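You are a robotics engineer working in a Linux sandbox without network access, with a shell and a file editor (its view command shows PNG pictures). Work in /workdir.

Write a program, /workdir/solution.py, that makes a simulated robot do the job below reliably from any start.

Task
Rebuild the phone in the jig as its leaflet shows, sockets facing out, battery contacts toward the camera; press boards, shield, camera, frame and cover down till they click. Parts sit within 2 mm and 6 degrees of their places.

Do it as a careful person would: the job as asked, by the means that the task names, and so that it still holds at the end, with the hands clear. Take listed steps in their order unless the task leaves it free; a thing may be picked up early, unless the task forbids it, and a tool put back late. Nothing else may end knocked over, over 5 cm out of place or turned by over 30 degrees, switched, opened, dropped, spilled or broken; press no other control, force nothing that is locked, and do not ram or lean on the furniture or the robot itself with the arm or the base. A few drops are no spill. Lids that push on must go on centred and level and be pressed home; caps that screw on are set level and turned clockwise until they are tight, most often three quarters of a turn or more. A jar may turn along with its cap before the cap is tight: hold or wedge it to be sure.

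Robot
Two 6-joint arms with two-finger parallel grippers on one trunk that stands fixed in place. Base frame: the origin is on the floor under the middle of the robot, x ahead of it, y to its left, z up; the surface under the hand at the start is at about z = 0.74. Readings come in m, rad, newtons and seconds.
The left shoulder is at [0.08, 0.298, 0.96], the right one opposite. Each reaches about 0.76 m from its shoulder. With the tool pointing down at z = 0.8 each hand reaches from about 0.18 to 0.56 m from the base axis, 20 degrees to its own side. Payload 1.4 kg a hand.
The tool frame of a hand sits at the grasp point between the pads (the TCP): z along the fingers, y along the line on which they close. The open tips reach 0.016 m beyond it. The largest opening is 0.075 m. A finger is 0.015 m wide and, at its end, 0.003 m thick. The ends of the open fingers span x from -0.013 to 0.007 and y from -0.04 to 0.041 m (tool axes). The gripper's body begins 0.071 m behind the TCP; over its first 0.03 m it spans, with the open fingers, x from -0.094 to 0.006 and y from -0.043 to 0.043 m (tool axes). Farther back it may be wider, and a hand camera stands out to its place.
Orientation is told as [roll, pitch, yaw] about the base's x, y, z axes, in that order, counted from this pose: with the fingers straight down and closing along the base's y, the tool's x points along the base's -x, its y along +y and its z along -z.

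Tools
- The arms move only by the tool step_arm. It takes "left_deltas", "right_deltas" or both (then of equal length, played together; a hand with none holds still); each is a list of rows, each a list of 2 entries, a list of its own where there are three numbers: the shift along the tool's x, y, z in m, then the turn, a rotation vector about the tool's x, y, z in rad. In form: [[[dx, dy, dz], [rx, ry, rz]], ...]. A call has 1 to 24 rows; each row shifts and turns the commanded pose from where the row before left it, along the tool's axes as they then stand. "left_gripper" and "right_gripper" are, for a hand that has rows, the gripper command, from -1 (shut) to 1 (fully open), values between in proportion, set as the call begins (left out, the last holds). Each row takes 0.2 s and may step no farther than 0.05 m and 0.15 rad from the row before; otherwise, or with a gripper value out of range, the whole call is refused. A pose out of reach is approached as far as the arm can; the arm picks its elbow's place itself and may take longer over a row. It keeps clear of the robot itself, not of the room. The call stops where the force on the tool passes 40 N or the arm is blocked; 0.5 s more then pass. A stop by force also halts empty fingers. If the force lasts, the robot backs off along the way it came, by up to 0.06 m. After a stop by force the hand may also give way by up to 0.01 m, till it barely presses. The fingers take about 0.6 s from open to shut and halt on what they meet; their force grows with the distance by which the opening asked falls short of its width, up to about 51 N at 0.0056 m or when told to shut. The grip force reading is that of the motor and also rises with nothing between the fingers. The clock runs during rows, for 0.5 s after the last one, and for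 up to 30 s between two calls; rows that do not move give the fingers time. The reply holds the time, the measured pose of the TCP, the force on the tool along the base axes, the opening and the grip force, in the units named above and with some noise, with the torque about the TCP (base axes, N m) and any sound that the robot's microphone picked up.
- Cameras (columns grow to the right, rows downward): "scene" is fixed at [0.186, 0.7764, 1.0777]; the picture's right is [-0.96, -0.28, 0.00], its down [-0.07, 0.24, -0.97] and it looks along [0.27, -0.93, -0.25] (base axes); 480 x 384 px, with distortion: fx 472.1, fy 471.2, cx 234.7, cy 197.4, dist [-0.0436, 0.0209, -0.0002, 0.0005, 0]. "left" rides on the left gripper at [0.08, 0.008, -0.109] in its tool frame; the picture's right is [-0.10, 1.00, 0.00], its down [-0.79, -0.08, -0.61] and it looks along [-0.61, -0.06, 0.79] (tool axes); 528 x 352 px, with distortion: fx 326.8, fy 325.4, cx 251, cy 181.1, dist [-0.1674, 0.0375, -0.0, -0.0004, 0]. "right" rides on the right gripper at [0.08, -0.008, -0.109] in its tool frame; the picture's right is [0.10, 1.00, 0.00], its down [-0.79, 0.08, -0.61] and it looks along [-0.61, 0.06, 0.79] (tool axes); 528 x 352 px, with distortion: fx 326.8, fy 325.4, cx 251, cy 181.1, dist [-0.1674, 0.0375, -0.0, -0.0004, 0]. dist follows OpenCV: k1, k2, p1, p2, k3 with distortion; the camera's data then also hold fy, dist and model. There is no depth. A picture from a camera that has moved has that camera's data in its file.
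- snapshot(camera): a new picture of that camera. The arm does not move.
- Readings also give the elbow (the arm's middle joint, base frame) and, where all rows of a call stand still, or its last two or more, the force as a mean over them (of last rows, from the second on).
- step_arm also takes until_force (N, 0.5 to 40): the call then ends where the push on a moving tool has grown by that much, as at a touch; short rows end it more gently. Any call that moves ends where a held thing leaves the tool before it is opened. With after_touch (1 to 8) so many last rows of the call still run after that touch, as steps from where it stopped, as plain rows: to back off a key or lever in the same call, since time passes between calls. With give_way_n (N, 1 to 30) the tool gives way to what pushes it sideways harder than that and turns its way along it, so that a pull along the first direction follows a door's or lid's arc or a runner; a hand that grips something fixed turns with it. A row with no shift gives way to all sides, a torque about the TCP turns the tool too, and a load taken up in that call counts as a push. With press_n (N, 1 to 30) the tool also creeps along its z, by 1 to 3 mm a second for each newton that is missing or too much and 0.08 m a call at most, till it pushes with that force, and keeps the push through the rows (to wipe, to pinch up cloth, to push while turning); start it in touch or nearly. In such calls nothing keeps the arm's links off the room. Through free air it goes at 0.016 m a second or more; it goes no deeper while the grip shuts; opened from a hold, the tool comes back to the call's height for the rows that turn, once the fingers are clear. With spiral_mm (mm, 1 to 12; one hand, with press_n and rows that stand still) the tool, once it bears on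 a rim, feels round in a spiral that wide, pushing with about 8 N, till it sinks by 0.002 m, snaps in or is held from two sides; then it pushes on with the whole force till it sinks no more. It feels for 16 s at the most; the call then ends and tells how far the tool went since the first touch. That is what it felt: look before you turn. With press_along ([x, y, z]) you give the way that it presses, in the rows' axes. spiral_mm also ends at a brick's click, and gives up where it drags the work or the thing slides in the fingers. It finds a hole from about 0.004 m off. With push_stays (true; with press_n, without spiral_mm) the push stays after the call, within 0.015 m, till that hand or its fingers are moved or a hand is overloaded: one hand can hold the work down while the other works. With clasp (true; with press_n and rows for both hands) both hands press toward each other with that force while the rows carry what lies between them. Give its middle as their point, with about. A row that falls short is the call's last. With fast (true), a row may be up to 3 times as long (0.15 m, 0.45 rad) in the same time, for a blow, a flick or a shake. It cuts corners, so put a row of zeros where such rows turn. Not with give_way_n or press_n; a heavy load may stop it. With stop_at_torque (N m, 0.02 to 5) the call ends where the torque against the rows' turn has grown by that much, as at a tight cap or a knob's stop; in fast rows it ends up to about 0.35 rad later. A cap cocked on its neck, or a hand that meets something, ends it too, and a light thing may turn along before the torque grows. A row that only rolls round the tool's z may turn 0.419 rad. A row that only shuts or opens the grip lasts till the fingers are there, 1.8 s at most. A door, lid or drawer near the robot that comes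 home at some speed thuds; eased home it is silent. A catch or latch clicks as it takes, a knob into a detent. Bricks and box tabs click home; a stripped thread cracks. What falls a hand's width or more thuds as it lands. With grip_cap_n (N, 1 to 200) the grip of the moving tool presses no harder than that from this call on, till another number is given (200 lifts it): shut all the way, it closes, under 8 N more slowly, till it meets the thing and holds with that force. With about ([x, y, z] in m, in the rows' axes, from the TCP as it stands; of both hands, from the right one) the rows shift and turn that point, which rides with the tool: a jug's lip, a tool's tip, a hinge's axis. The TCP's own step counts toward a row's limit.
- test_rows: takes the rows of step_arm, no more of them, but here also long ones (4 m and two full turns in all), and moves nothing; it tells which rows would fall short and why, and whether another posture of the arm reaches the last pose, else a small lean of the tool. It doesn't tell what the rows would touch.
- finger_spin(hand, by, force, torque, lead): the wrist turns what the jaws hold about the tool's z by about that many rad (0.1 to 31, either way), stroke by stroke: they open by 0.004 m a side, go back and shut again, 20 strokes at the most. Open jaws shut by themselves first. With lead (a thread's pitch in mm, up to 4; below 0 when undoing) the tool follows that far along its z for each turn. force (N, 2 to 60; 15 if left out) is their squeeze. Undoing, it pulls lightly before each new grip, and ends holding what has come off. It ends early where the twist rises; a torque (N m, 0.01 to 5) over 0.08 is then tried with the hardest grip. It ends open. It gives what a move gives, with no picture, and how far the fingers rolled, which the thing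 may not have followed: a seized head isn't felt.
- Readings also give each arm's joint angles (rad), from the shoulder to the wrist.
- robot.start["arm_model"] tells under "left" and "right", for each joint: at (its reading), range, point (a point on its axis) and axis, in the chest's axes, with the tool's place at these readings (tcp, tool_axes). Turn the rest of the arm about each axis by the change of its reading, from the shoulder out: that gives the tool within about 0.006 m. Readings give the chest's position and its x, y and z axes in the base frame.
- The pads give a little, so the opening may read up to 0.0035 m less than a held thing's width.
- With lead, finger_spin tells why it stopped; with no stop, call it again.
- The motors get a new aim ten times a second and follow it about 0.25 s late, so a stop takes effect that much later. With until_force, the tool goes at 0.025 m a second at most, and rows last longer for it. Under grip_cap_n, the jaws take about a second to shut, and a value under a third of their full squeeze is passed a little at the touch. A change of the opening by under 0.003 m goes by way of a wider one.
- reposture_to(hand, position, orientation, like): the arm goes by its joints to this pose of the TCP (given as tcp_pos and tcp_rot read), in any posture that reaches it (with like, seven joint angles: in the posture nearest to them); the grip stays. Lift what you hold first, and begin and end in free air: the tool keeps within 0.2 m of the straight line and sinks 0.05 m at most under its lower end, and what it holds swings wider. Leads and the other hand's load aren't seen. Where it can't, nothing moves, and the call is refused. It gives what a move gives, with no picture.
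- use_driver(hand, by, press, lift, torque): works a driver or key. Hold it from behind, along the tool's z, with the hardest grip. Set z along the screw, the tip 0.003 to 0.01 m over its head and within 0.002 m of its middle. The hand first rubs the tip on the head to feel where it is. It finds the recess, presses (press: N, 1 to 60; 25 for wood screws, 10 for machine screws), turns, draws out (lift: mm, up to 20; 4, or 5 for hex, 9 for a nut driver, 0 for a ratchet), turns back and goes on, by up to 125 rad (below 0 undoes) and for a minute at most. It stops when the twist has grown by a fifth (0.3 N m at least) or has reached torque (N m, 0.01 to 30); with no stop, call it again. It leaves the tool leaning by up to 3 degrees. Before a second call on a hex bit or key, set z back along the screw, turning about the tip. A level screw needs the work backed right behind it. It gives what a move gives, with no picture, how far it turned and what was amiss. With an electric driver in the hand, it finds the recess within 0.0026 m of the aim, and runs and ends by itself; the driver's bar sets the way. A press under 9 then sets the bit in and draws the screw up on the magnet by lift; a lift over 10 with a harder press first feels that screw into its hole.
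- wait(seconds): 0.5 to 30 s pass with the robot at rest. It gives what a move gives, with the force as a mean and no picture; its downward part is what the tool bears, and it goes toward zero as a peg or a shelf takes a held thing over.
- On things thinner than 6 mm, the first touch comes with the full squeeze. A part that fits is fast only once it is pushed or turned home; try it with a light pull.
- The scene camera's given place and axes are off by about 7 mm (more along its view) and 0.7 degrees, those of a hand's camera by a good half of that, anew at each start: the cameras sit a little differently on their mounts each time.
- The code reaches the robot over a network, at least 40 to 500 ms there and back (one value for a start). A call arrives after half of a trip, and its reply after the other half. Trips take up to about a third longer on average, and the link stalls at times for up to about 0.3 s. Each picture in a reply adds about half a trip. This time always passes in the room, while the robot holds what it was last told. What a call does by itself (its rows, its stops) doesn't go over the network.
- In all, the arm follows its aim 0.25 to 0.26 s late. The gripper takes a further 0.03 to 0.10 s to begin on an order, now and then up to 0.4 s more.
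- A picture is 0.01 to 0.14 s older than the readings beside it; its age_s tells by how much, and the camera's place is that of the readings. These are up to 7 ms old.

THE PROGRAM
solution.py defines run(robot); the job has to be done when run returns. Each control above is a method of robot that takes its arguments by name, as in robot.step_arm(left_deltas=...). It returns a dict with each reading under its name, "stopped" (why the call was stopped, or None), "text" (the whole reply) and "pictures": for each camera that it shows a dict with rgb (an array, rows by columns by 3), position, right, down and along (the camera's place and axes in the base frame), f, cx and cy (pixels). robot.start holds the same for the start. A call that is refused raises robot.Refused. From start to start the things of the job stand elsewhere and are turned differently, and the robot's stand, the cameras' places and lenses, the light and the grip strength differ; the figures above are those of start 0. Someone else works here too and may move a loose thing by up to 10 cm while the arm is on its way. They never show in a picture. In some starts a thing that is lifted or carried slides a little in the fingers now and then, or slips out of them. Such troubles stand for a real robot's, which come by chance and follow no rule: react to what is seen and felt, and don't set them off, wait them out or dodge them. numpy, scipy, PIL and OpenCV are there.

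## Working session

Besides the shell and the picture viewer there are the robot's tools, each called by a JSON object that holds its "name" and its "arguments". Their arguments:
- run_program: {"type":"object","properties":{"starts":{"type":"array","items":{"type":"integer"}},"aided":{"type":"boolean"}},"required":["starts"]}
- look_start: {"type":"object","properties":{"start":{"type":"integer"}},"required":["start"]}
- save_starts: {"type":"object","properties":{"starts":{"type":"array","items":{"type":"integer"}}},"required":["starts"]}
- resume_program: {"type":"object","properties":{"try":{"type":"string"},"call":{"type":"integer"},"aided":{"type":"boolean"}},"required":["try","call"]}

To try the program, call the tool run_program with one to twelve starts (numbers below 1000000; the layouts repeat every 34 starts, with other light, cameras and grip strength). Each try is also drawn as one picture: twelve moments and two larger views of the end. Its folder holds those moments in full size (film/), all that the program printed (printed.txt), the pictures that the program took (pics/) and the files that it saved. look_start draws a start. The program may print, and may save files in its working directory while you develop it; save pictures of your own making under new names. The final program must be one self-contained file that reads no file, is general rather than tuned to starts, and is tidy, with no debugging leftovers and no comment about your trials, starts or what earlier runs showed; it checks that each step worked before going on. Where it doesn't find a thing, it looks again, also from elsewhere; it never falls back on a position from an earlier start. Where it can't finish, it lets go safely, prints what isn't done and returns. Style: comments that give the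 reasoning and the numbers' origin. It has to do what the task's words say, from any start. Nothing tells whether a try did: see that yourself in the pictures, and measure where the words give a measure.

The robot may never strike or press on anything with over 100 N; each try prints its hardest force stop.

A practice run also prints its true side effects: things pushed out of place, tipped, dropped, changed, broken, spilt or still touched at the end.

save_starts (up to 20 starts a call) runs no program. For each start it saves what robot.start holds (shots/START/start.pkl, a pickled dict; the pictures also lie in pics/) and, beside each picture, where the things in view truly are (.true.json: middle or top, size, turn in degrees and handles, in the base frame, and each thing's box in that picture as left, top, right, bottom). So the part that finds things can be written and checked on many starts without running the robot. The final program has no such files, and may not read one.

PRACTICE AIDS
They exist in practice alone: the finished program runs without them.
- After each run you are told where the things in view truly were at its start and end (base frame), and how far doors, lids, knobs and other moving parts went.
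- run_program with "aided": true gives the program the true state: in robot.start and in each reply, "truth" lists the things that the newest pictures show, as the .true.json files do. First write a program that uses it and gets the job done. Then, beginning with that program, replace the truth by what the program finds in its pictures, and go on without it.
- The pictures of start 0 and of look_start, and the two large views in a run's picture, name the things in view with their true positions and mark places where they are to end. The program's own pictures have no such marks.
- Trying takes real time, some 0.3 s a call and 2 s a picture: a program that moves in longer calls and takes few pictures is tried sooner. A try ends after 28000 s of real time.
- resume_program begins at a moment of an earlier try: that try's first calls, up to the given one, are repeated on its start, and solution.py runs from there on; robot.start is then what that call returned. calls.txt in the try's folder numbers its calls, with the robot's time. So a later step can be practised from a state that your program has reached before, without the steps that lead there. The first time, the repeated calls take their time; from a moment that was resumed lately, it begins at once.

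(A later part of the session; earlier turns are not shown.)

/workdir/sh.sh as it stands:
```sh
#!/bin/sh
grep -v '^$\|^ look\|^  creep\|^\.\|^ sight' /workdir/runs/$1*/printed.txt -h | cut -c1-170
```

```bash
cd /workdir; cat src/d_arm.py
```

```text
# ---------------------------------------------------------------------------------------------
# Moving. "Tool" is the TCP as it is read, "hand" is where the fingers truly are.

TABLE = 740.0
CRUISE = 825.0          # height of the TCP between places: 45 mm under the tips is left above the finished phone
DOWN = np.diag([-1.0, 1.0, -1.0])
# Between the tips' corners on the camera's side, the lowest ones when tilted. They touch 1.4 mm beyond their visible end.
TIP = np.array([6.5, 0.0, 17.4])


class Trouble(Exception):
    """A step did not work; it may work from a new look."""


def tool_axes(heading, tilt):
    """Fingers that close level and lean from straight down toward that heading (degrees)."""
    return turn([0, 0, np.radians(heading)]) @ turn([0, -np.radians(tilt), 0]) @ DOWN


def line(start, end, step=40.0):
    """Poses from start to end, within the 50 mm and 0.15 rad that a row may take."""
    twist = twist_between(start, end)
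    count = int(max(1, np.ceil(np.linalg.norm(twist[:3]) / step), np.ceil(np.linalg.norm(twist[3:]) / 0.13)))
    return [moved(start, twist * (i + 1) / count) for i in range(count)]


class Linkage:
    """An arm's joints, as robot.start tells them."""

    def __init__(self, start, side):
        model = start["arm_model"][side]
        chest = pose(1000 * np.array(start["chest position"]), np.array(start["chest axes"]).T)
        self.used = [i for i, (low, high) in enumerate(model["range"]) if high > low]
        self.rest, self.range = np.array(model["at"])[self.used], np.array(model["range"])[self.used]
        self.points = apply(chest, 1000 * np.array(model["point"])[self.used])
        axes = np.array(model["axis"])[self.used] @ chest[:3, :3].T
        self.axes = axes / np.linalg.norm(axes, axis=1, keepdims=True)
        self.tool = chest @ pose(1000 * np.array(model["tcp"]), Rotation.from_matrix(np.array(model["tool_axes"]).T).as_matrix())

    def forward(self, joints):
        """The tool's pose, and its twist for each joint's turn."""
        chain, points, axes = np.eye(4), [], []
        for point, axis, angle in zip(self.points, self.axes, joints - self.rest):
            points.append(apply(chain, point))
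            axes.append(chain[:3, :3] @ axis)
            rotation = turn(axis * angle)
            chain = chain @ pose(point - rotation @ point, rotation)
        tool = chain @ self.tool
        return tool, np.vstack([np.cross(axes, tool[:3, 3] - np.array(points)).T, np.transpose(axes)])

    def solve(self, tool, joints=None):
        """The joints that come nearest to that pose, and by how much they miss it (mm, with 200 mm to a rad)."""
        joints, weights = self.rest if joints is None else joints, np.repeat([1, 200], 3)
        for _ in range(25):
            reached, jacobian = self.forward(joints)
            miss, jacobian = weights * twist_between(reached, tool), weights[:, None] * jacobian
            if np.linalg.norm(miss) < 0.05:
                break
            step = np.linalg.solve(jacobian.T @ jacobian + 10 * np.eye(6), jacobian.T @ miss)
            joints = np.clip(joints + step / max(1, np.abs(step).max() / 0.4), *self.range.T)
        return joints, np.linalg.norm(miss)

    def reaches(self, tool):
        """With room for the command to lead the tool, and an elbow that is not yet straight."""
        joints, miss = self.solve(tool)
        return miss < 0.3 and joints[2] > 0.45 and (np.abs(joints[:, None] - self.range) > 0.06).all()


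class ReadingError:
    """The twist about the TCP that takes the camera from where it is read to where it is.

    It is a Gaussian process over the pictures so far. Its parts: offsets of the joints (the stated
    2 to 6 degrees), the camera's mount, a sag that changes smoothly with posture, a drift from
    picture to picture, the links' bending while the hand pushes (0.4 mm a newton), and the error in
    the first fix of the site that is looked at.
    """

    JOINTS, MOUNT, SITE = 0.028, spread(4, 0.4), spread((12, 12, 0.3), (0.05, 0.05, 2))
    SAG, NEAR_SAG, DRIFT, BENDING = spread(2.5, 0.4), spread(0.5, 0.1), spread(0.4, 0.06), spread(0.8, 0.2)

    def __init__(self, linkage, mount):
        self.linkage, self.mount = linkage, mount
        self.samples, self.errors, self.noises = [], [], []
        self.inverse_kernel, self.kernel = np.zeros((0, 0)), np.zeros((0, 0))

    def sample(self, joints, site, age, pushing):
        tool, jacobian = self.linkage.forward(joints)
        pivot = pose(-tool[:3, 3])
        return dict(joints=joints, time=len(self.samples) - 1 + age, fix=site.fix, pushing=pushing,
                    arm=np.hstack([self.JOINTS * jacobian, adjoint(pivot @ tool @ self.mount) @ np.sqrt(self.MOUNT)]),
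                    site=adjoint(pivot @ site.base.pose) @ np.sqrt(self.SITE))

    def covariance(self, a, b):
        apart = np.sum((a["joints"] - b["joints"]) ** 2)
        return (a["arm"] @ b["arm"].T + (a["fix"] is b["fix"]) * a["site"] @ b["site"].T
                + self.SAG * np.exp(-apart / (2 * 0.7 ** 2)) + self.NEAR_SAG * np.exp(-apart / (2 * 0.15 ** 2))
                + self.DRIFT * 0.5 ** abs(a["time"] - b["time"])
                + self.BENDING * a["pushing"] * b["pushing"] * 0.8 ** abs(a["time"] - b["time"]))

    def with_samples(self, sample):
        return np.hstack([np.zeros((6, 0))] + [self.covariance(sample, other) for other in self.samples])

    def learn(self, joints, site, error, noise, pushing=False):
        sample = self.sample(joints, site, 1, pushing)
        cross = self.with_samples(sample)
        self.kernel = np.block([[self.kernel, cross.T], [cross, self.covariance(sample, sample) + noise]])
        self.inverse_kernel = np.linalg.inv(self.kernel)
        self.samples.append(sample)
        self.errors.extend(error)

    def predict(self, joints, site, age=0, pushing=False):
        """The error and its spread; age counts the pictures since the last one."""
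        sample = self.sample(joints, site, age, pushing)
        cross = self.with_samples(sample)
        gain = cross @ self.inverse_kernel
        return gain @ np.array(self.errors), self.covariance(sample, sample) - gain @ cross.T


class Arm:
    STIFFNESS = 1000 * np.array([80, 80, 80, 12, 10, 10])       # N mm a rad, from the force read at known leads

    def __init__(self, robot, side, sounds):
        self.robot, self.side, self.sounds = robot, side, sounds
        self.linkage = Linkage(robot.start, side)
        self.read(robot.start)
        self.command, self.load, self.held = self.tool, np.zeros(3), None
        picture = Picture(robot.start["pictures"][side])
        self.mount = inverse(self.tool) @ picture.pose
        self.error = ReadingError(self.linkage, self.mount)

        # The fingers' place before the camera is found from their own edges, as that of a carried thing.
        self.fingers = Thing("fingers", fingers_shape(self.gap))
        self.fingers.pose, self.fingers.carried = inverse(self.mount) @ pose([0, 0, -2]), True
        self.fingers.spread = spread((4, 3, 5), 0.4)
        view = best_view(picture, picture.pose, self.tool[:3, 3], spread(0, 0), [self.fingers], good=0.7)
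        self.fingers.pose, self.fingers.spread = view.pose_of(self.fingers), view.spread_of(self.fingers)

    def read(self, reply):
        side = self.side
        axes = Rotation.from_euler("xyz", reply[side + "_tcp_rot"]).as_matrix() @ DOWN
        self.tool = pose(1000 * np.array(reply[side + "_tcp_pos"]), axes)
        self.joints = np.array(reply[side + "_joint angles"])[self.linkage.used]
        self.gap, self.force = 1000 * reply[side + "_finger_gap"], np.array(reply[side + "_force"])
        self.listen(reply)

    def listen(self, reply):
        for heard in re.findall("heard: (.*)", reply.get("text", "")):
            self.sounds.extend(re.findall("[a-z]+", heard))

    def picture(self):
        # Shut on nothing, the pads give way by about 1 mm each while the gap reads 0.
        self.fingers.reshape(fingers_shape(self.gap if self.gap > 0.2 else -2))
        reply = self.robot.snapshot(camera=self.side)
        self.listen(reply)
        return Picture(reply["pictures"][self.side])

    def camera(self, site, age=0):
        """Where the camera truly is, and the spread of that about the TCP."""
        error, error_spread = self.error.predict(self.joints, site, age, self.load.any())
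        return moved(self.tool, error) @ self.mount, error_spread

    def hand(self, site):
        return self.camera(site)[0] @ self.fingers.pose

    def tool_for(self, hand, site):
        """The reading at which the hand will truly have that pose."""
        true_tool = tool = hand @ inverse(self.mount @ self.fingers.pose)
        joints = None
        for _ in range(2):
            joints = self.linkage.solve(tool, joints)[0]
            tool = moved(true_tool, -self.error.predict(joints, site)[0])
        return tool

    def command_turned(self, change):
        joints = self.linkage.solve(self.command, self.joints)[0]
        return self.linkage.forward(joints + change)[0] @ inverse(self.linkage.forward(joints)[0]) @ self.command

    def move(self, poses, gap=None):
        """Commands those poses in turn. After a stop the command is the reading."""
        options = {} if gap is None else {self.side + "_gripper": float(np.clip(gap / 37.5 - 1, -1, 1))}
        for first in range(0, len(poses), 24):
            rows = []
            for target in poses[first:first + 24]:
                twist, self.command = to_twist(inverse(self.command) @ target), target
                rows.append([(twist[:3] / 1000).tolist(), twist[3:].tolist()])
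            reply = self.robot.step_arm(**{self.side + "_deltas": rows}, **options)
            self.read(reply)
            if reply["stopped"]:
                self.command, self.load = self.tool, np.zeros(3)
                raise Trouble(reply["stopped"])

    def grip(self, gap):
        self.move([self.command] * 2, gap)

    def travel(self, tool, gap=None):
        """Straight up to the cruising height, then by the joints to a place at or above it."""
        start = raised(self.command, max(0, CRUISE - self.command[2, 3]))
        tool = raised(tool, max(0, CRUISE - tool[2, 3]))
        first, last = self.linkage.solve(start, self.joints)[0], self.linkage.solve(tool)[0]
        poses = line(self.command, start, 15)
        count = int(np.ceil(np.abs(last - first).max() / 0.085))
        for share in np.linspace(0, 1, count + 1)[1:]:
            between = self.linkage.forward(first + share * (last - first))[0]
            poses += line(poses[-1], raised(between, max(0, CRUISE - between[2, 3])), 45)
        self.move(poses, gap)

    def shift(self, tool, step=8):
        """Moves the command by what the reading lacks of that pose, so that the sag stays allowed for."""
        self.move(line(self.command, moved(self.command, twist_between(self.tool, tool)), step))

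    def creep(self, tool, frame, window, steps=12):
        """Comes to a reading in small steps, till the twist that is missing lies within a window in that frame.

        The joints stick and then jump by 1 to 3 mm at the tips. So each step adds only part of what
        is missing, with as little turning of the joints as will do, till a jump ends near enough.
        """
        window = np.multiply(window, np.repeat([1, np.pi / 180], 3))
        for step in range(steps + 1):
            miss = to_twist(inverse(frame) @ tool @ inverse(self.tool) @ frame) / window
            if np.abs(miss).max() < 1 or step == steps:
                return step < steps
            slopes = adjoint(inverse(frame) @ pose(self.tool[:3, 3])) @ self.linkage.forward(self.joints)[1] / window[:, None]
            change = np.linalg.solve(slopes.T @ slopes + np.diag(0.03 * (slopes ** 2).sum(0)), slopes.T @ miss)
            self.move(line(self.command, self.command_turned(0.8 * change), 5))

    def bear(self, force, step=6):
        """Has the fingertips push with that force (N).

        Merely lowering the command would bend the soft wrist and let the tips slide off. So each
        joint's command leads by its share of the torque, divided by its stiffness.
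        """
        tool, jacobian = self.linkage.forward(self.joints)
        change, self.load = force - self.load, np.array(force, float)
        torque = jacobian.T @ np.r_[change, np.cross(tool[:3, :3] @ TIP, change)]
        target = self.command_turned(torque / self.STIFFNESS)
        self.move(line(self.command, target, step) + [target])

    def lift(self, height):
        """Rises from among the parts. The shoulder has the most friction; it goes first, or the tips would swing out."""
        if self.load.any():
            self.bear(np.zeros(3), 15)
        first = self.command_turned([0, -0.03, 0, 0, 0, 0])
        self.move([first] + line(first, raised(self.command, height + 10), 10))
```

```bash
cd /workdir; cat src/e_bench.py
```

```text
# ---------------------------------------------------------------------------------------------
# The bench: what stands where.

class Part(Thing):
    """A part of the phone, and how it is handled.

    home:   where it lies on its board
    seat:   where it belongs, on the chassis
    hold:   x and y of the middle of what the fingers take it by
    widths: its width there along x and along y; None where the fingers have no room
    tips:   the least and the most height of the fingertips over its underside
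    rim:    the height, over its seat, of the wall that it goes into or over
    pitch:  by how many degrees it goes in with its near edge first (below 0: its far edge)
    press:  where it is pressed till it clicks; None if it only lies in its pocket
    """

    def __init__(self, name, solids, home, seat, widths, tips, rim, pitch, hold=(0, 0), press=None):
        super().__init__(name, solids)
        self.home, self.seat, self.widths, self.tips = home, pose(seat), widths, tips
        self.rim, self.pitch, self.hold, self.press = rim, pitch, hold, press
        self.half = np.abs(self.corners[:, :2]).max(0)
        self.site, self.clicked = None, False


class Site:
    """The jig or a board, standing level on the mat, with the things that go with it."""

    def __init__(self, base, foot, layout):
        self.base, self.foot, self.layout = base, foot, layout
        self.parts = list(layout)
        self.fix = None

    @property
    def things(self):
        return [self.base] + self.parts

    def receive(self, part):
        part.site, part.carried = self, False
        self.parts.append(part)

    def give_up(self, part):
        part.site = None
        self.parts.remove(part)


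def make_parts():
    """In the leaflet's order."""
    return [
        Part("logic board", logic_shape(), pose((-46, 39.5, 14)), (0, 9, 4), (15.8, 13.9), (0.5, 2.3), 0.4, 0, (13, 14.6), (0, 14.6, 1)),
        Part("shield", shield_shape(), pose((34, 56, 12)), (-11, 23.6, 5), (20.3, 16.3), (0.1, 1.6), 1.6, 0, press=(0, 0, 2.7)),
        Part("camera", camera_shape(), pose((-8, -14, 14)), (0, 45.95, 3.1), (11.8, 11.8), (1.6, 3.2), 1.3, 5, press=(0, 0, 7.2)),
        Part("buzzer", buzzer_shape(), pose((40, -14, 14)), (17.05, 46.45, 3.1), (10.8, 10.8), (1, 2.4), 1.3, 6),
        Part("earphone socket", earphone_shape(), pose((-56, -14, 14)), (-17.55, 46.4, 3.1), (8.8, 13.8), (1.4, 3), 1.3, 6),
        Part("port board", port_shape(), pose((-42, -60, 14)), (-10.5, -48, 3.1), (8.6, 12), (1.1, 2.6), 1.3, 5, (0.5, 0), (0.5, 0, 4.3)),
        Part("speaker", speaker_shape(), pose((22, -60, 14)), (14.1, -48, 3.1), (16.8, 12.1), (1.4, 2.9), 1.3, 6),
        Part("frame", frame_shape(), pose((-46, 27, 11)), (0, 0, 2), (59.1, None), (-0.5, 1.5), 2.4, -2.5, (0, -28), (0, 14, 7.45)),
        Part("battery", battery_shape(), pose((0, -76, 14), yaw=90), (-4.65, -15.5, 3.1), (39.4, 45.6), (2.2, 3.8), 6.35, 2),
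        Part("cover", cover_shape(), pose((46, 25, 12)), (0, 0, 6.4), (58.8, None), (0.3, 1.9), 3.3, -2.5, (0, -28), (0, 0, 4.3)),
    ]


class Bench:
    AT_REST = spread((0.7, 0.7, 0.05), (0.1, 0.1, 1.5))     # a part on its post, or the chassis in the jig
    WANDER = spread((0.15, 0.15, 0.01), (0.02, 0.02, 0.2))  # added for each picture, as their errors are alike
    NUDGED = spread((4, 4, 0.5), (1, 1, 8))
    SLID = spread(2.5, 5)
    WANDER_IN_HAND = spread(0.08, 0.05)

    def __init__(self, robot):
        self.sounds = []
        self.arms = [Arm(robot, side, self.sounds) for side in ("left", "right")]
        self.built = {}         # the parts in the phone, with their poses on the chassis
        self.parts = make_parts()
        self.chassis = Thing("chassis", chassis_shape())
        self.jig = Site(Thing("jig", jig_shape()), TABLE + 24, {self.chassis: np.eye(4)})
        self.boards = [Site(Thing("white board", white_board_shape()), TABLE, {part: part.home for part in self.parts[:7]}),
                       Site(Thing("grey board", grey_board_shape()), TABLE, {part: part.home for part in self.parts[7:]})]
        self.sites = [self.jig] + self.boards
        for site in self.sites:
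            for thing in site.parts:
                thing.site = site

    def rebuild(self):
        """What is in the phone moves with the chassis, so it is seen as one thing with it."""
        self.chassis.reshape(chassis_shape() + [solid.placed(at) for part, at in self.built.items() for solid in part.solids])

    def park(self, arm):
        side = 1 if arm.side == "left" else -1
        tool = pose([230, 400 * side, 930], tool_axes(0, 0))
        if np.linalg.norm(arm.tool[:3, 3] - tool[:3, 3]) > 60:
            arm.travel(tool)

    def take_turn(self, arm):
        for other in self.arms:
            if other is not arm:
                self.park(other)

    def overlook(self, arm, point, distance=270, heading=0):
        """Takes the camera to where it has that point in the part of its picture that the fingers leave free."""
        self.take_turn(arm)
        ray = np.array([0, -0.25, 1]) / np.hypot(0.25, 1)
        for tilt in range(0, 61, 5):
            tool = pose(axes=tool_axes(heading, tilt))
            tool[:3, 3] = point - apply(tool @ arm.mount, distance * ray)
            if tool[2, 3] > CRUISE and arm.linkage.reaches(tool):
                arm.travel(tool, None if arm.held else 75)
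                return True
        return False

    def seek(self, arm, site, picture):
        """Looks for a site all over a picture; gives the view that fits, or None."""
        camera = picture.pose
        hiding = [thing for thing in (arm.fingers, arm.held) if thing]
        plan = Plan(picture, camera, [(thing, thing.pose) for thing in hiding], (250, 850, -500, 500), TABLE + 12, 3.5)
        known = site.fix is not None
        offsets = {thing: inverse(site.base.pose) @ thing.pose if known else site.layout[thing] for thing in site.parts}
        offsets[site.base] = np.eye(4)
        best = None
        for _, at in plan.matches([(offsets[thing], solid) for thing in site.things for solid in thing.solids],
                                  site.foot, range(0, 360, 10), 175):
            copies = [copy.copy(thing) for thing in site.things]
            for thing, twin in zip(site.things, copies):
                twin.pose, twin.spread = at @ offsets[thing], self.AT_REST * (thing is not site.base)
            # The match has fixed the direction to the site. Its distance and slant are as poor as the readings.
            ray, camera_spread = at[:3, 3] - camera[:3, 3], spread(4, (2.5, 2.5, 4))
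            camera_spread[:3, :3] += 0.04 ** 2 * np.outer(ray, ray)
            view = best_view(picture, camera, at[:3, 3], camera_spread, copies, hiding, restarts=1)
            if best is None or view.merit > best.merit:
                best = view
        if best is None or best.merit < 100 or best.support(*best.traced) < 0.55:
            return None
        return best

    def sight(self, arm, site, picture):
        """Finds a site anew, and fixes its pose if it had none or has been moved."""
        view = self.seek(arm, site, picture)
        if view is None:
            return False
        seen_from = inverse(view.poses[0]) @ view.camera
        if site.fix is not None:
            camera, camera_spread = arm.camera(site, 1)
            miss = twist_between(camera @ inverse(arm.mount), site.base.pose @ seen_from @ inverse(arm.mount))
            if miss @ np.linalg.solve(camera_spread + spread(2, 0.5), miss) > 30:
                site.fix = None
        if site.fix is None:
            site.fix, site.base.pose = object(), view.poses[0]
            believed = arm.camera(site, 1)[0] @ inverse(seen_from)
            site.base.pose = pose([*believed[:2, 3], site.foot], yaw=yaw_of(believed))
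        for thing, twin, at in zip(site.parts, view.traced[1:], view.poses[1:]):
            thing.pose, thing.spread = site.base.pose @ inverse(view.poses[0]) @ at, self.AT_REST
        true_tool = site.base.pose @ seen_from @ inverse(arm.mount)
        arm.error.learn(arm.joints, site, twist_between(arm.tool, true_tool), spread(1.5, 0.4))
        return True

    def survey(self):
        """Sweeps the mat within reach, each arm its own half, till the jig and both boards are found."""
        left, right = self.arms
        for arm, x, y in [(left, 520, 150), (right, 540, -150), (left, 580, 0), (right, 520, -300), (left, 500, 300),
                          (right, 620, 30), (left, 420, 100), (right, 420, -100), (left, 650, 200), (right, 650, -200)]:
            if all(site.fix for site in self.sites):
                return
            if self.overlook(arm, np.array([x, y, TABLE]), 360):
                picture = arm.picture()
                for site in self.sites:
                    if site.fix is None:
                        self.sight(arm, site, picture)
        missing = [site.base.name for site in self.sites if site.fix is None]
        if missing:
            raise Trouble("not found: " + ", ".join(missing))

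    def acquaint(self, arm, site):
        """An arm that has not seen a site yet is off by too much for the edges alone."""
        if not any(sample["fix"] is site.fix for sample in arm.error.samples):
            self.resight(arm, site)

    def resight(self, arm, site):
        for distance, heading in ((290, 0), (380, 0), (320, 30), (320, -30)):
            if self.overlook(arm, site.base.pose[:3, 3], distance, heading) and self.sight(arm, site, arm.picture()):
                return
        raise Trouble(f"the {site.base.name} is not to be seen")

    def look(self, arm, site):
        """Takes a picture and brings the camera's pose and those of the things in it up to date."""
        picture = arm.picture()
        carried = [thing for thing in (arm.fingers, arm.held) if thing]
        for thing in site.parts:
            thing.spread = thing.spread + self.WANDER
        for thing in carried:
            thing.spread = thing.spread + self.WANDER_IN_HAND
        camera, camera_spread = arm.camera(site, 1)
        unsure = np.trace(camera_spread[:3, :3]) > 3 ** 2
        view = best_view(picture, camera, arm.tool[:3, 3], 2 * camera_spread, site.things + carried, good=0.55, restarts=5 * unsure)
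        doubtful = [thing for thing, count in zip(view.traced, view.sought)
                    if isinstance(thing, Part) and count > 10 and view.support(thing) < 0.3]
        for thing in doubtful:
            before, thing.spread = thing.spread, self.SLID if thing.carried else self.NUDGED
            second = best_view(picture, view.camera, arm.tool[:3, 3], 2 * camera_spread, view.traced, good=1, restarts=2)
            if second.support(thing) > max(0.4, view.support(thing) + 0.1):
                view = second
            else:
                thing.spread = before
        if view.support(*site.things) > 0.42:
            arm.error.learn(arm.joints, site, twist_between(arm.tool, view.camera @ inverse(arm.mount)), 0.5 * view.spread_of(),
                            arm.load.any())
            for thing in site.parts + carried:
                if view.support(thing) > 0.35:
                    thing.pose, thing.spread = view.pose_of(thing), view.spread_of(thing)
        return view

    def nearest_site(self, point):
        return min(self.sites, key=lambda site: np.linalg.norm(site.base.pose[:2, 3] - point[:2]))

    def spot(self, arm, part, view):
        """Seeks a part all over a picture, lying on whatever is there. Gives the view that fits, or None."""
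        picture, camera = view.picture, view.camera
        others = [thing for site in self.sites for thing in site.things if thing is not part]
        placed = [(thing, inverse(camera) @ thing.pose) for thing in others]
        cell = max(0.7, part.half.max() / 16)
        plan = Plan(picture, camera, [(arm.fingers, arm.fingers.pose)], span(170, 170, *(camera @ [0, 0, 230, 1])[:2]),
                    TABLE + 6 + part.height, cell)
        solids, best = [(np.eye(4), solid) for solid in part.solids], None
        for ground in (MAT_COLOUR, (165, 165, 162), (70, 72, 75)):
            for _, at in plan.matches(solids, TABLE + 6, range(0, 360, 15), 120, ground, 5):
                # It rests on the first thing that lies behind it in the picture, or else on the mat.
                ray = raised(at, part.height / 2)[:3, 3] - camera[:3, 3]
                inward = ray @ camera[:3, :3]
                foot = max(TABLE, camera[2, 3] + ray[2] * cast(inward[None, :2] / inward[2], placed)[0][0] / inward[2])
                twin = copy.copy(part)
                twin.pose = pose(camera[:3, 3] + ray * (foot + part.height / 2 - camera[2, 3]) / ray[2] - [0, 0, part.height / 2], at[:3, :3])
                twin.spread = spread((2, 2, 1), (3, 3, 8))
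                fit = View(picture, camera, at[:3, 3], spread(0, 0), [twin], others + [arm.fingers])
                if fit.support(twin) > 0.55 and (best is None or fit.merit > best.merit):
                    best = fit
        return best

    def search(self, part, point):
        """Looks for a part round the point where it was last, from ever farther around."""
        for x, y in [(0, 0), (0, 0), (-70, 0), (0, 90), (0, -90), (70, 0), (-80, 130), (-80, -130), (60, 170), (60, -170), (-170, 0)]:
            target = np.array([point[0] + x, point[1] + y, TABLE + 6])
            site = self.nearest_site(target)
            for arm in sorted(self.arms, key=lambda arm: np.linalg.norm(arm.linkage.points[0] - target)):
                self.acquaint(arm, site)
                if self.overlook(arm, target, 230):
                    fit = self.spot(arm, part, self.look(arm, site))
                    if fit is not None:
                        part.pose, part.spread = fit.poses[0], fit.spread_of(fit.traced[0]) + self.AT_REST
                        site.receive(part)
                        return
                    break
        raise Trouble(f"the {part.name} is not to be found")
```

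```bash
cd /workdir; cat src/f_job.py
```

```text
# ---------------------------------------------------------------------------------------------
# The job.

DEGREES = np.repeat([1, 180 / np.pi], 3)        # shows a twist in mm and degrees


class Grasp:
    """Which arm takes a part, and how: the hand's pose in the part's axes."""

    def __init__(self, arm, part, heading, tilt):
        self.arm, self.part, self.heading = arm, part, heading
        self.width = part.widths[heading // 90 % 2]
        # The tilted tips cover a triangle of the part's sides, about 2.5 mm high; its middle goes to the hold.
        slope = np.tan(np.radians(tilt))
        ahead = min(1.2, (2.5 / slope - 2.5 * slope) / 3)
        self.hand = pose(axes=tool_axes(90 + heading, tilt))
        self.tip = np.r_[part.hold, np.mean(part.tips)] - apply(pose(yaw=heading), [0, ahead, 0])
        self.hand[:3, 3] = self.tip - self.hand[:3, :3] @ TIP


def levelled(at):
    return pose(at[:3, 3], yaw=yaw_of(at))


class Job:
    SQUEEZE = 3.0       # mm by which the opening asked falls short of a part's width: about 25 N
    JOLTED = spread((0.4, 0.4, 0.1), (0.15, 0.1, 0.3))

    def __init__(self, robot):
        self.bench = Bench(robot)
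        self.jig, self.chassis = self.bench.jig, self.bench.chassis
        self.grasp = None       # the last one taken

    # Places

    def seat(self, part):
        """The shield goes on the logic board, the battery and the cover into and onto the frame, as these truly sit."""
        bearer = {"shield": "logic board", "battery": "frame", "cover": "frame"}.get(part.name)
        for other, at in self.bench.built.items():
            if other.name == bearer:
                return self.chassis.pose @ pose([*at[:2, 3], other.seat[2, 3]], yaw=yaw_of(at)) @ inverse(other.seat) @ part.seat
        return self.chassis.pose @ part.seat

    @staticmethod
    def leading_edge(part):
        return pose([0, -np.sign(part.pitch) * part.half[1], 0])

    def entry(self, part, ahead=0.0, height=0.0):
        """The part's pose as it goes in, from its seat."""
        edge = self.leading_edge(part)
        return pose([0, ahead, height]) @ edge @ pose(axes=turn([np.radians(part.pitch), 0, 0])) @ inverse(edge)

    def offset(self, part):
        """A part's pose from its seat."""
        return inverse(self.seat(part)) @ (self.grasp.arm.camera(self.jig)[0] @ part.pose if part.carried else part.pose)

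    def edge_miss(self, part):
        edge = self.leading_edge(part)
        return to_twist(inverse(edge) @ self.offset(part) @ edge)

    def tips_on(self, part):
        """Where the fingertips are on the held part."""
        return apply(inverse(part.pose) @ self.grasp.arm.fingers.pose, TIP)

    # Taking a part

    def plan(self, part, goals, site, headings):
        """The best grasp that reaches a part where it lies and at those goals, or None.

        An upright hand sees best and a bent elbow moves most finely. Past a tilt of 50 degrees
        the hand's camera would come down on the table.
        """
        options = []
        for arm, heading in itertools.product(self.bench.arms, headings):
            for tilt in range(20, 51, 5) if part.widths[heading // 90 % 2] else []:
                grasp, elbow = Grasp(arm, part, heading, tilt), 1.0
                for at, where in [(levelled(part.pose), part.site)] + [(goal, site) for goal in goals]:
                    tool = arm.tool_for(at @ grasp.hand, where)
                    if not arm.linkage.reaches(tool):
                        break
                    elbow = min(elbow, arm.linkage.solve(tool)[0][2])
                else:
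                    options.append((tilt + abs(heading) / 10 + 40 * (1 - elbow), grasp))
        return min(options, key=lambda option: option[0])[1] if options else None

    def fetch(self, part):
        """Takes a part so that it can go into the phone; failing that, first lays it down better turned."""
        seat = self.seat(part)
        headings = (0, -90, 90) if part.name == "battery" else (0,)
        grasp = self.plan(part, [seat, seat @ self.entry(part)], self.jig, headings)
        if grasp:
            return self.pick(grasp)
        board, place = self.resting_place(part)
        for angle in sorted(range(-150, 151, 30), key=abs):
            goal = pose(place[:3, 3], yaw=yaw_of(seat) + angle)
            grasp = self.plan(part, [goal], board, (0, -90, 90, 180))
            if grasp:
                self.pick(grasp)
                return self.set_down(part, goal @ grasp.hand, board)
        raise Trouble(f"the {part.name} is out of reach")

    def resting_place(self, part):
        """A large part has its posts. A small one is safer on the free patch amid the white board."""
        board = next(board for board in self.bench.boards if part in board.layout)
        return board, board.base.pose @ (part.home if part.half.max() > 15 else pose((10, 20, 5.6)))

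    def look_at(self, arm, part):
        """Looks at a part that is to be taken. If it is not where it was, it counts as lost."""
        site = part.site
        for again in (False, True):
            view = self.bench.look(arm, site)
            if view.support(*site.things) < 0.42 and not again:
                self.bench.resight(arm, site)
                raise Trouble(f"the {site.base.name} was not where it had been")
            if view.support(part) > 0.35:
                return
        site.give_up(part)
        raise Trouble(f"the {part.name} is not where it was")

    def pick(self, grasp):
        bench, arm, part, site = self.bench, grasp.arm, grasp.part, grasp.part.site
        self.grasp = grasp
        bench.take_turn(arm)
        bench.acquaint(arm, site)
        # In the phone, and round the logic board's can, the fingers have only 2.5 mm a side.
        gap = grasp.width + (4.5 if part.hold[0] > 5 or site is self.jig and part.half.max() < 15 else 8)
        low, high = part.tips
        window = np.array([1, 1.1 if part.half.max() < 8 else 1.6, 0.35 * (high - low), 1.5, 0.6 if grasp.width > 30 else 1.2, 1.5])

        def target(height):
            return arm.tool_for(raised(levelled(part.pose) @ grasp.hand, height), site)

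        def tips():
            return levelled(part.pose) @ pose(grasp.tip, yaw=grasp.heading)

        def tips_within(margin):
            return (np.abs(apply(inverse(tips()) @ arm.hand(site), TIP)) < window[:3] * margin).all()

        arm.travel(target(45), gap)
        self.look_at(arm, part)
        arm.shift(target(13))
        arm.creep(target(7), tips(), (1.5, 2, 2, 2, 2, 2))
        self.look_at(arm, part)
        for _ in range(8):
            arm.creep(target(0), tips(), window)
            self.look_at(arm, part)
            if not tips_within([1.6, 1.3, 1.3]):
                continue
            arm.grip(grasp.width - self.SQUEEZE)
            # Closing may slide the part; in the phone it may also right it.
            part.spread = spread((1, 1, 0.5), (4, 4, 3)) if site is self.jig else spread((1, 1, 0.12), (1, 1, 2))
            bench.look(arm, site)
            if self.holds() and tips_within([2, 2, 1.6]):
                break
            arm.grip(gap)
            part.spread = part.spread + spread((1, 1, 0.1), (1, 1, 2))
        else:
            raise Trouble(f"no good hold of the {part.name}")
        site.give_up(part)
        part.pose, part.carried, arm.held = inverse(arm.camera(site)[0]) @ part.pose, True, part
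        part.spread, part.clicked = part.spread + spread(0.15, 0.7), False
        arm.lift(35)

    def holds(self):
        """The pads give by about 1 mm on a part; on nothing the jaws come to the opening asked."""
        return -0.7 * self.SQUEEZE < self.grasp.arm.gap - self.grasp.width < 1.5

    def let_go(self, part, site):
        arm = self.grasp.arm
        arm.bear(np.array([0, 0, -0.5]))
        part.pose, arm.held = arm.camera(site)[0] @ part.pose, None
        part.spread = spread((1, 1, 0.7), (4, 4, 3))
        site.receive(part)
        arm.grip(self.grasp.width + (3 if part.half.max() < 15 else 6))
        arm.lift(35)

    def set_down(self, part, hand, board):
        """Lays the held part down, with the hand turned as in that pose."""
        arm, bench = self.grasp.arm, self.bench
        place = self.resting_place(part)[1]

        def target(height):
            at = hand @ inverse(arm.fingers.pose) @ part.pose
            lowest = min(apply(at, part.corners)[:, 2].min(), apply(hand, TIP)[2])
            return arm.tool_for(pose([*(place[:2, 3] - at[:2, 3]), place[2, 3] - lowest + height]) @ hand, board)

        bench.acquaint(arm, board)
        arm.travel(target(45))
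        bench.look(arm, board)
        arm.shift(target(13))
        for height in (6, 0.5):
            arm.creep(target(height), place, (1.5, 1.5, 1, 2, 2, 2))
            bench.look(arm, board)
        self.let_go(part, board)
        part.pose = pose([*part.pose[:2, 3], place[2, 3]], yaw=yaw_of(part.pose))
        part.spread = spread((2, 2, 0.1), (0.5, 0.5, 5))

    # Putting it in

    def look_in(self, arm):
        """A look at the phone, which has 1.3 mm of play in the jig and shifts when it is touched."""
        if arm.load.any():
            self.chassis.spread = self.chassis.spread + self.JOLTED
        view = self.bench.look(arm, self.jig)
        if arm.held and not self.holds():
            raise Trouble(f"the {arm.held.name} has left the fingers")
        return view

    def hover(self, arm, part):
        """Brings the leading edge to 1.6 mm over the rim. Gives False if the part has slid too far in the fingers."""
        edge = self.leading_edge(part)
        ahead = 1.3 * bool(part.pitch)

        def target(height):
            return arm.tool_for(self.seat(part) @ self.entry(part, ahead, height) @ inverse(part.pose) @ arm.fingers.pose, self.jig)

        def well_held():
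            slid = DEGREES * to_twist(inverse(part.pose) @ arm.fingers.pose @ inverse(self.grasp.hand))
            return self.tips_on(part)[2] > part.tips[0] - 1 and np.abs(slid[3:]).max() < 12 and arm.linkage.reaches(target(0))

        self.bench.acquaint(arm, self.jig)
        if not well_held():
            return False
        arm.travel(target(45))
        self.look_in(arm)
        if not well_held():
            return False
        arm.shift(target(part.rim + 13))
        arm.creep(target(part.rim + 7), self.seat(part) @ edge, (1.5, 2, 2, 2, 2, 2))
        self.look_in(arm)
        # The ends of a part may be 0.4 mm out by its turn; the pockets leave 0.6 mm.
        window = np.array([0.6, 0.8, 0.9, 1.2, *np.minimum(1.5, np.degrees(0.4 / part.half))])
        for _ in range(5):
            if not well_held():
                return False
            arm.creep(target(part.rim + 1.6), self.seat(part) @ edge, window)
            self.look_in(arm)
            miss = DEGREES * self.edge_miss(part) - [0, ahead, part.rim + 1.6, part.pitch, 0, 0]
            if (np.abs(miss) < 1.4 * window).all():
                return True
        raise Trouble(f"the {part.name} does not come to rest over its place")

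    def push(self, arm, x, y, down):
        arm.bear(self.chassis.pose[:3, :3] @ [x, y, -down])

    def clicked(self):
        return "snap" in self.bench.sounds

    def land(self, arm, part):
        """Lowers the part till it rests on its seat or on the rim. Gives the height that it can get down to."""
        floor = max(0, part.rim - self.tips_on(part)[2]) if part.pitch > 0 else 0
        idle, height = 0, self.edge_miss(part)[2]
        while idle < 4 and height > floor + 0.6 and not self.clicked():
            arm.move(line(arm.command, raised(arm.command, -1.5), 0.8))
            before, height = height, self.edge_miss(part)[2]
            idle = max(0, idle + 1.5 - 2 * (before - height))
        self.push(arm, 0, 0, 1.5)
        return floor

    def rub_home(self, arm, part, floor):
        """Slides the part under a light push: sideways by sight, then back till its leading edge meets the wall."""
        sideways, back = 0.0, 0.0
        for _ in range(10):
            if self.clicked():
                return
            self.look_in(arm)
            x, y, z = self.edge_miss(part)[:3]
            if y < -2.4 or abs(x) > 3.5:
                break
            if back <= -2.5 and abs(x) < 1.1 if part.pitch else np.hypot(x, y) < 0.8:
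                return
            if abs(x) > 0.45:
                sideways = np.clip(sideways * (sideways * x < 0) - np.sign(x) * min(1.2, 0.3 + 0.7 * abs(x)), -3.5, 3.5)
            else:
                sideways *= 0.3
            if not part.pitch:
                back = np.clip(back * (back * y < 0) - np.clip(y, -1, 1), -3, 3)
            elif abs(x) < 0.7 or z < floor + 0.5:
                back = max(-2.5, back - 1.25)
            self.push(arm, sideways, back, 1.5)
        raise Trouble(f"the {part.name} does not go in")

    def press_held(self, arm, part):
        """Presses while the fingers still keep the part from turning. A lid is kept hooked on its far edge."""
        sideways = 0
        for force in (3, 4.5, 6, 8, 11):
            if self.clicked():
                break
            if part.pitch < 0 and force > 3:
                self.look_in(arm)
                x = apply(self.offset(part), [0, -part.half[1], 0])[0]
                sideways = sideways * (sideways * x < 0) - np.clip(2 * x, -2, 2)
            self.push(arm, sideways, -2.5 if part.pitch < 0 else -1 * (part.pitch > 0), force)

    def insert(self, part):
        arm = self.grasp.arm
        if not self.hover(arm, part):
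            board, place = self.resting_place(part)
            return self.set_down(part, pose(place[:3, 3], yaw=yaw_of(self.seat(part))) @ self.grasp.hand, board)
        self.rub_home(arm, part, self.land(arm, part))
        if part.press:
            self.press_held(arm, part)
        self.let_go(part, self.jig)
        self.inspect(arm, part)

    # Checking and mending

    def inspect(self, arm, part):
        """Measures a part in the phone from as steeply above as the arm can."""
        self.chassis.spread = self.chassis.spread + 4 * self.JOLTED
        for distance, heading in ((150, 0), (170, 25), (170, -25)):
            if self.bench.overlook(arm, self.seat(part)[:3, 3], distance + part.half[1], heading):
                part.pose, part.spread = self.seat(part), spread((1, 1, 0.7), (4, 4, 3))
                if self.bench.look(arm, self.jig).support(part) > 0.4:
                    return
        self.jig.give_up(part)
        raise Trouble(f"the {part.name} is not in its place")

    def within(self, part, shift, height):
        """The task allows 2 mm and 6 degrees; a quarter of that is left for the error of measuring."""
        miss = DEGREES * to_twist(self.offset(part))
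        lean = min(4.5, np.degrees(1.2 / part.half.max()) + 0.5) * height
        return np.hypot(*miss[:2]) < shift and miss[2] < height and np.hypot(*miss[3:5]) < lean and abs(miss[5]) < 4.5

    def nudge(self, part):
        """With the shut fingertips on a part, rubs it toward its seat and presses it down."""
        point = apply(part.pose, part.press or (0, 0, part.height))
        for tilt, arm in itertools.product(range(20, 51, 5), self.bench.arms):
            hand = pose(axes=tool_axes(90 + yaw_of(self.chassis.pose), tilt))
            hand[:3, 3] = point - hand[:3, :3] @ TIP
            tool = arm.tool_for(hand, self.jig)
            if arm.linkage.reaches(tool) and arm.linkage.solve(tool)[0][2] > 0.7:
                break
        else:
            raise Trouble(f"the {part.name} is out of reach")
        self.bench.take_turn(arm)
        self.bench.acquaint(arm, self.jig)
        arm.travel(arm.tool_for(raised(hand, 45), self.jig), 0)
        self.look_in(arm)
        arm.shift(arm.tool_for(raised(hand, 13), self.jig))
        for height, window in ((6, 1.5), (2.5, 0.9), (0.6, 0.9)):
            self.look_in(arm)
            arm.creep(arm.tool_for(raised(hand, height), self.jig), pose(point), (window, window, window, 3, 3, 3))
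        away = self.offset(part)[:2, 3]
        way = -away / max(np.linalg.norm(away), 1)
        steps = [(0, 2.5), (1.5, 2.5), (2.5, 3), (3, 3.5), (0, 3)] * int(np.linalg.norm(away) > 0.5)
        for sideways, force in steps + [(0, force) for force in (3, 6, 9, 13, 18) if part.press]:
            if not self.clicked():
                self.push(arm, *(sideways * way), force)
        arm.lift(35)
        self.inspect(arm, part)

    def recover(self, part):
        """Gets the hands clear after a step has failed. A part that has left the fingers counts as lost."""
        for arm in self.bench.arms:
            if arm.held and not self.holds():
                part.pose, part.carried, arm.held = arm.camera(self.jig)[0] @ part.pose, False, None
            if arm.held and self.clicked():
                self.let_go(part, self.jig)
            elif arm.tool[2, 3] < CRUISE - 20:
                arm.lift(35)

    def install(self, part):
        """Works on a part till it is seen in its place, and has clicked if it is to."""
        nudged = False
        for _ in range(14):
            self.bench.sounds.clear()
            try:
                if part.carried:
                    self.insert(part)
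                    nudged = False
                elif part.site is None:
                    self.bench.search(part, part.pose[:3, 3])
                elif part.site is not self.jig:
                    self.fetch(part)
                elif self.within(part, 1.5, 1) and (part.clicked or not part.press):
                    self.jig.give_up(part)
                    self.bench.built[part] = inverse(self.chassis.pose) @ part.pose
                    return self.bench.rebuild()
                elif self.within(part, 3, 3.5) and not part.clicked and not nudged:
                    nudged = True
                    self.nudge(part)
                else:
                    self.fetch(part)
            except Trouble as trouble:
                print(trouble)
                self.recover(part)
            part.clicked = part.clicked or self.clicked()
        raise Trouble(f"the {part.name} does not get into its place")
```

```bash
cd /workdir; cat devh.py; cat mont.py; ./sh.sh 023 | head -150
```

```text
"""development harness"""
import sys,time,pickle,os,traceback; sys.path.insert(0,'/workdir')
os.environ['OMP_NUM_THREADS']='1'
import numpy as np, cv2
import prog as S
from prog import *
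np.set_printoptions(precision=2,suppress=True,linewidth=200)
SKIP=('stopped in','t:','left_','right_','chest','left joints','right joints')
NAMES={'logic board':'teal logic board','shield':'silver shield cover','camera':'square camera module','buzzer':'round gold buzzer motor','earphone socket':'blue earphone socket','speaker':'black ringer speaker','port board':'green port board','frame':'white middle frame','battery':'slim black battery','cover':'red back cover'}
def tr(R,part):
    t=R.truth.get(NAMES[part.name]); c=R.truth.get('stripped grey chassis')
    if t and c:
        d=1000*(np.array(t['centre'])-c['centre']); print(f"   TRUTH[{t['n']}]",part.name,'xy',np.round([-d[1]-part.seat[0,3],d[0]-part.seat[1,3]],1),'yaw',t['yaw']-c['yaw'],'tilt',t['tilt'],t['foot_top_z'],'chassis',c['centre'],c['yaw'])
class Rob:
    def __init__(s,robot,start=None,n=0): s.robot=robot; s.start=start or robot.start; s.Refused=robot.Refused; s.n=n; s.truth={}; s.t=0; s.t0=time.time()
    def __getstate__(s): return {}
    def __getattr__(s,name):
        if name.startswith('__'): raise AttributeError(name)
        def f(**kw):
            r=getattr(s.robot,name)(**kw); s.n+=1; s.t=r.get('t',s.t)
            for t in r.get('truth',[]) or []: s.truth[t['name']]=dict(t,n=s.n)
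            if name!='snapshot':
                ex=[l[:110] for l in r['text'].split('\n') if l.strip() and not l.startswith(SKIP)]
                if ex or r.get('stopped'): print(f'   [{s.n}] t={s.t}',r.get("stopped") or '',ex)
            return r
        return f
def gam(im,g=0.65): return (255*(np.clip(im,0,255)/255)**g).astype(np.uint8)[...,::-1].copy()
def zoom(view,centre=None,half=(70,50),scale=4,mode='pd'):
    P=view.picture
    if centre is None:
        f=[at for t,at in view.placed if t.name=='fingers'][0]; centre=apply(f,TIP+[0,0,3])
    elif isinstance(centre,str): centre=[at for t,at in view.placed if t.name.startswith(centre)][0][:3,3]
    c=P.project(np.array(centre,float)); hx,hy=half
    X,Y=np.meshgrid(np.arange(hx,-hx,-1/scale),np.arange(hy,-hy,-1/scale)); uv=np.stack([X,Y],-1)+c
    im=gam(P.sample(uv)); out=[]
    if 'p' in mode: out.append(im.copy())
    if 'd' in mode:
        E=Edges(P,view.placed,len(view.traced),3); d=im.copy()
        w,pl=agreement(E.place,E.worth,np.zeros(len(E.place)),1.0) if len(E.place) else ([],[])
        for u,ww,wt in zip(E.uv,w,E.weight):
            a=(np.array(half)-(u-c))*scale
            cv2.circle(d,tuple((a*16).astype(int)),18,(0,255,0) if ww>0.2*wt else (0,0,255),-1,cv2.LINE_AA,4)
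        out.append(d)
    if 'r' in mode: out.append(gam(cv2.GaussianBlur(cast(uv/P.f,view.placed)[1][...,:3].astype(np.float32),(0,0),0.5*scale)))
    return np.hstack(out)
def tw(T): return (to_twist(T)*DEGREES).round(1)
def instrument(R):
    os.makedirs('z',exist_ok=True)
    look0=S.Bench.look; sight0=S.Bench.sight; cr0=S.Arm.creep
    def look(self,arm,site,*a,**k):
        cam,sp=arm.camera(site,1); t0=time.process_time(); v=look0(self,arm,site,*a,**k); t0=time.process_time()-t0
        d=twist_between(cam@inverse(arm.mount),v.camera@inverse(arm.mount))*DEGREES
        print(f' look[{R.n}] {arm.side[0]} {t0:.1f}s q{v.support(*[t for t in v.traced if not t.carried]):.2f} d',d.round(1),' '.join(f'{t.name[:3]}{v.support(t):.2f}' for t,n in zip(v.traced,v.sought) if n>3))
        w=copy.copy(v); w.picture=copy.copy(v.picture); w.picture.rgb=v.picture.rgb.astype(np.uint8)
        pickle.dump(w,open(f'z/{R.n:03d}.pkl','wb'))
        return v
    def sight(self,arm,site,*a,**k):
        ok=sight0(self,arm,site,*a,**k); print(f' sight[{R.n}]',arm.side,site.base.name,ok,(site.base.pose[:3,3].round(),round(float(yaw_of(site.base.pose)),1)) if ok else ''); return ok
    def creep(self,tool,frame,*a,**k):
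        tr=[]; mv=self.move
        m=lambda: -to_twist(inverse(frame)@tool@inverse(self.tool)@frame)
        tr.append(m())
        def move(*aa,**kk): mv(*aa,**kk); tr.append(m())
        self.move=move
        try: ok=cr0(self,tool,frame,*a,**k)
        finally: del self.move
        print(f'  creep[{R.n}] {ok}',' '.join('(%.1f %.1f %.1f)'%tuple(x[:3]) for x in tr),'rot',(57.3*m()[3:]).round(1))
        return ok
    S.Arm.creep=creep; S.Bench.look=look; S.Bench.sight=sight
    def wrap(name,after=None,before=None,cls=Job):
        f=getattr(cls,name)
        def g(self,*a,**k):
            if before: before(self,*a,**k)
            r=f(self,*a,**k)
            if after: after(self,*a,**k)
            return r
        setattr(cls,name,g)
    def st(tag):
        def f(J,arm,*a):
            p=arm.held
            if p: print(f'{tag}[{R.n}]',np.round(a,1) if tag=='.push' else '','edge',(J.edge_miss(p)*DEGREES).round(1),'F',arm.force,'tips',J.tips_on(p).round(1),round(arm.gap,1))
            elif tag=='.push': print(f'.push[{R.n}]',np.round(a,1),arm.force)
        return f
    wrap('look_in',st('.look')); wrap('push',st('.push')); wrap('hover',st('hover')); wrap('rub_home',st('rubbed'))
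    wrap('pick',lambda J,g: print(f'picked[{R.n}] tip',(J.tips_on(g.part)-[*g.tip[:2],0]).round(1),'rot',tw(inverse(g.part.pose)@g.arm.fingers.pose@inverse(g.hand))[3:],round(g.arm.gap,1)),
         lambda J,g: print(f'pick[{R.n}]',g.part.name,g.arm.side,g.heading,round(180-lean_of(g.hand))))
    wrap('inspect',lambda J,arm,p: (print(f'INSPECT[{R.n}]',p.name,tw(J.offset(p)),'sd',(np.sqrt(np.diag(p.spread))*DEGREES).round(1),J.bench.sounds),tr(R,p)))
    wrap('insert',None,lambda J,p: checkpoint(R,J,f'{R.n}'))
    wrap('install',None,lambda J,p: (print('=====',p.name),checkpoint(R,J,f'{R.n}')))
    wrap('recover',None,lambda J,p: (print(f'RECOVER[{R.n}]',J.grasp and J.grasp.arm.gap),tr(R,p)))
    wrap('nudge',None,lambda J,p: print(f'NUDGE[{R.n}]'))
    wrap('set_down',None,lambda J,*a: print(f'SETDOWN[{R.n}]'))
    wrap('search',lambda b,p,*a: (print(f'FOUND[{R.n}]',tw(p.pose)),tr(R,p)),lambda b,p,*a: print(f'SEARCH[{R.n}]'),Bench)
def loadview(f):
    v=pickle.load(open(f,'rb')); v.picture.rgb=v.picture.rgb.astype(np.float32); return v
def checkpoint(R,obj,tag):
    pickle.dump((R.n,R.start,obj),open(f'ck_{tag}.pkl','wb')); print(f'.ck {tag} t={R.t} real={time.time()-R.t0:.0f}')
def restore(robot,f):
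    n,start,J=pickle.load(open(f,'rb')); R=Rob(robot,start,n)
    for a in J.bench.arms: a.robot=R
    return R,J
def main(robot,ck=None,which=range(10)):
    if ck: R,J=restore(robot,ck); instrument(R)
    else: R=Rob(robot); instrument(R); J=Job(R)
    try:
        if not ck: J.bench.survey()
        for i in which:
            if J.bench.parts[i] not in J.bench.built: J.install(J.bench.parts[i])
    except Exception: traceback.print_exc(file=sys.stdout)
    print(f'END calls {R.n} real {time.time()-R.t0:.0f}'); print('\n'*3000)
import sys,cv2,numpy as np
def mont(files,cols,out,scale=1.0,labels=None):
    ims=[cv2.imread(f) if isinstance(f,str) else f for f in files]
    ims=[cv2.resize(i,None,fx=scale,fy=scale,interpolation=cv2.INTER_CUBIC if scale>1 else cv2.INTER_AREA) if scale!=1 else i for i in ims]
    h=max(i.shape[0] for i in ims); w=max(i.shape[1] for i in ims)
    rows=(len(ims)+cols-1)//cols
    M=np.zeros((rows*h,cols*w,3),np.uint8)
    for k,i in enumerate(ims):
        r,c=divmod(k,cols); M[r*h:r*h+i.shape[0],c*w:c*w+i.shape[1]]=i
        l=labels[k] if labels else (files[k].split('/')[-1] if isinstance(files[k],str) else str(k))
        cv2.putText(M,str(l),(c*w+3,r*h+14),0,0.45,(0,255,255),1)
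    cv2.imwrite(out,M)
if __name__=='__main__':
    mont(sys.argv[4:],int(sys.argv[2]),sys.argv[1],float(sys.argv[3]))
===== logic board
pick[6] logic board left 0 35
picked[19] tip [-0.  -1.1  1.1] rot [-0.7  0.1  0.4] 15.2
hover[27]  edge [-0.2 -0.2  1.8 -0.9  0.5  0.2] F [-4.3  3.5  1. ] tips [13.  12.6  1.2] 15.2
   [30] t=55.8  ['heard: snap']
rubbed[31]  edge [ 0.2  0.2  0.2 -0.7  0.4  0.2] F [ 1.5 -1.4  5.1] tips [13.  12.6  1.2] 15.2
INSPECT[37] logic board [-0.1  0.3  0.5 -0.9  0.1  0. ] sd [0.2 0.5 0.4 0.3 0.3 0.2] ['snap']
   TRUTH[37] logic board xy [-0.  0.] yaw 0.0 tilt 0 [0.768, 0.772] chassis [0.523, -0.002, 0.767] -90.0
===== shield
pick[37] shield left 0 30
picked[64] tip [-0.1  0.2  0.8] rot [ 1.2 -1.5  2. ] 19.8
hover[88]  edge [-0.1 -0.5  2.1  0.3  0.1 -0.4] F [-2.6  2.1  0.2] tips [-0.2 -0.7  0.6] 19.8
rubbed[93]  edge [ 0.3 -0.2  0.8  0.5 -0.  -0.3] F [-0.2 -1.1  2. ] tips [-0.2 -0.7  0.6] 19.8
   [95] t=114.8  ['heard: snap']
   [96] t=116.5  ['heard: pop']
the shield is not in its place
RECOVER[99] 23.7
   TRUTH[99] shield xy [-1.  -0.6] yaw 1.0 tilt 0 [0.77, 0.772] chassis [0.523, -0.002, 0.767] -90.0
SEARCH[99]
the jig is not to be seen
RECOVER[108] 23.7
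   TRUTH[108] shield xy [-1.  -0.6] yaw 1.0 tilt 0 [0.77, 0.772] chassis [0.523, -0.002, 0.767] -90.0
SEARCH[108]
the jig is not to be seen
RECOVER[116] 23.7
   TRUTH[116] shield xy [-1.  -0.6] yaw 1.0 tilt 0 [0.77, 0.772] chassis [0.523, -0.002, 0.767] -90.0
SEARCH[116]
the jig is not to be seen
RECOVER[124] 23.7
   TRUTH[124] shield xy [-1.  -0.6] yaw 1.0 tilt 0 [0.77, 0.772] chassis [0.523, -0.002, 0.767] -90.0
SEARCH[124]
the jig is not to be seen
RECOVER[132] 23.7
   TRUTH[132] shield xy [-1.  -0.6] yaw 1.0 tilt 0 [0.77, 0.772] chassis [0.523, -0.002, 0.767] -90.0
SEARCH[132]
the jig is not to be seen
RECOVER[140] 23.7
   TRUTH[140] shield xy [-1.  -0.6] yaw 1.0 tilt 0 [0.77, 0.772] chassis [0.523, -0.002, 0.767] -90.0
SEARCH[140]
the jig is not to be seen
RECOVER[148] 23.7
   TRUTH[148] shield xy [-1.  -0.6] yaw 1.0 tilt 0 [0.77, 0.772] chassis [0.523, -0.002, 0.767] -90.0
SEARCH[148]
the jig is not to be seen
RECOVER[156] 23.7
   TRUTH[156] shield xy [-1.  -0.6] yaw 1.0 tilt 0 [0.77, 0.772] chassis [0.523, -0.002, 0.767] -90.0
SEARCH[156]
the jig is not to be seen
RECOVER[164] 23.7
   TRUTH[164] shield xy [-1.  -0.6] yaw 1.0 tilt 0 [0.77, 0.772] chassis [0.523, -0.002, 0.767] -90.0
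SEARCH[164]
the jig is not to be seen
RECOVER[172] 23.7
   TRUTH[172] shield xy [-1.  -0.6] yaw 1.0 tilt 0 [0.77, 0.772] chassis [0.523, -0.002, 0.767] -90.0
SEARCH[172]
the jig is not to be seen
RECOVER[180] 23.7
   TRUTH[180] shield xy [-1.  -0.6] yaw 1.0 tilt 0 [0.77, 0.772] chassis [0.523, -0.002, 0.767] -90.0
SEARCH[180]
the jig is not to be seen
RECOVER[188] 23.7
   TRUTH[188] shield xy [-1.  -0.6] yaw 1.0 tilt 0 [0.77, 0.772] chassis [0.523, -0.002, 0.767] -90.0
SEARCH[188]
the jig is not to be seen
RECOVER[196] 23.7
   TRUTH[196] shield xy [-1.  -0.6] yaw 1.0 tilt 0 [0.77, 0.772] chassis [0.523, -0.002, 0.767] -90.0
Traceback (most recent call last):
  File "/workdir/devh.py", line 108, in main
    if J.bench.parts[i] not in J.bench.built: J.install(J.bench.parts[i])
                                              ~~~~~~~~~^^^^^^^^^^^^^^^^^^
  File "/workdir/devh.py", line 74, in g
    r=f(self,*a,**k)
  File "/workdir/prog.py", line 1482, in install
    raise Trouble(f"the {part.name} does not get into its place")
prog.Trouble: the shield does not get into its place
END calls 196 real 564
```

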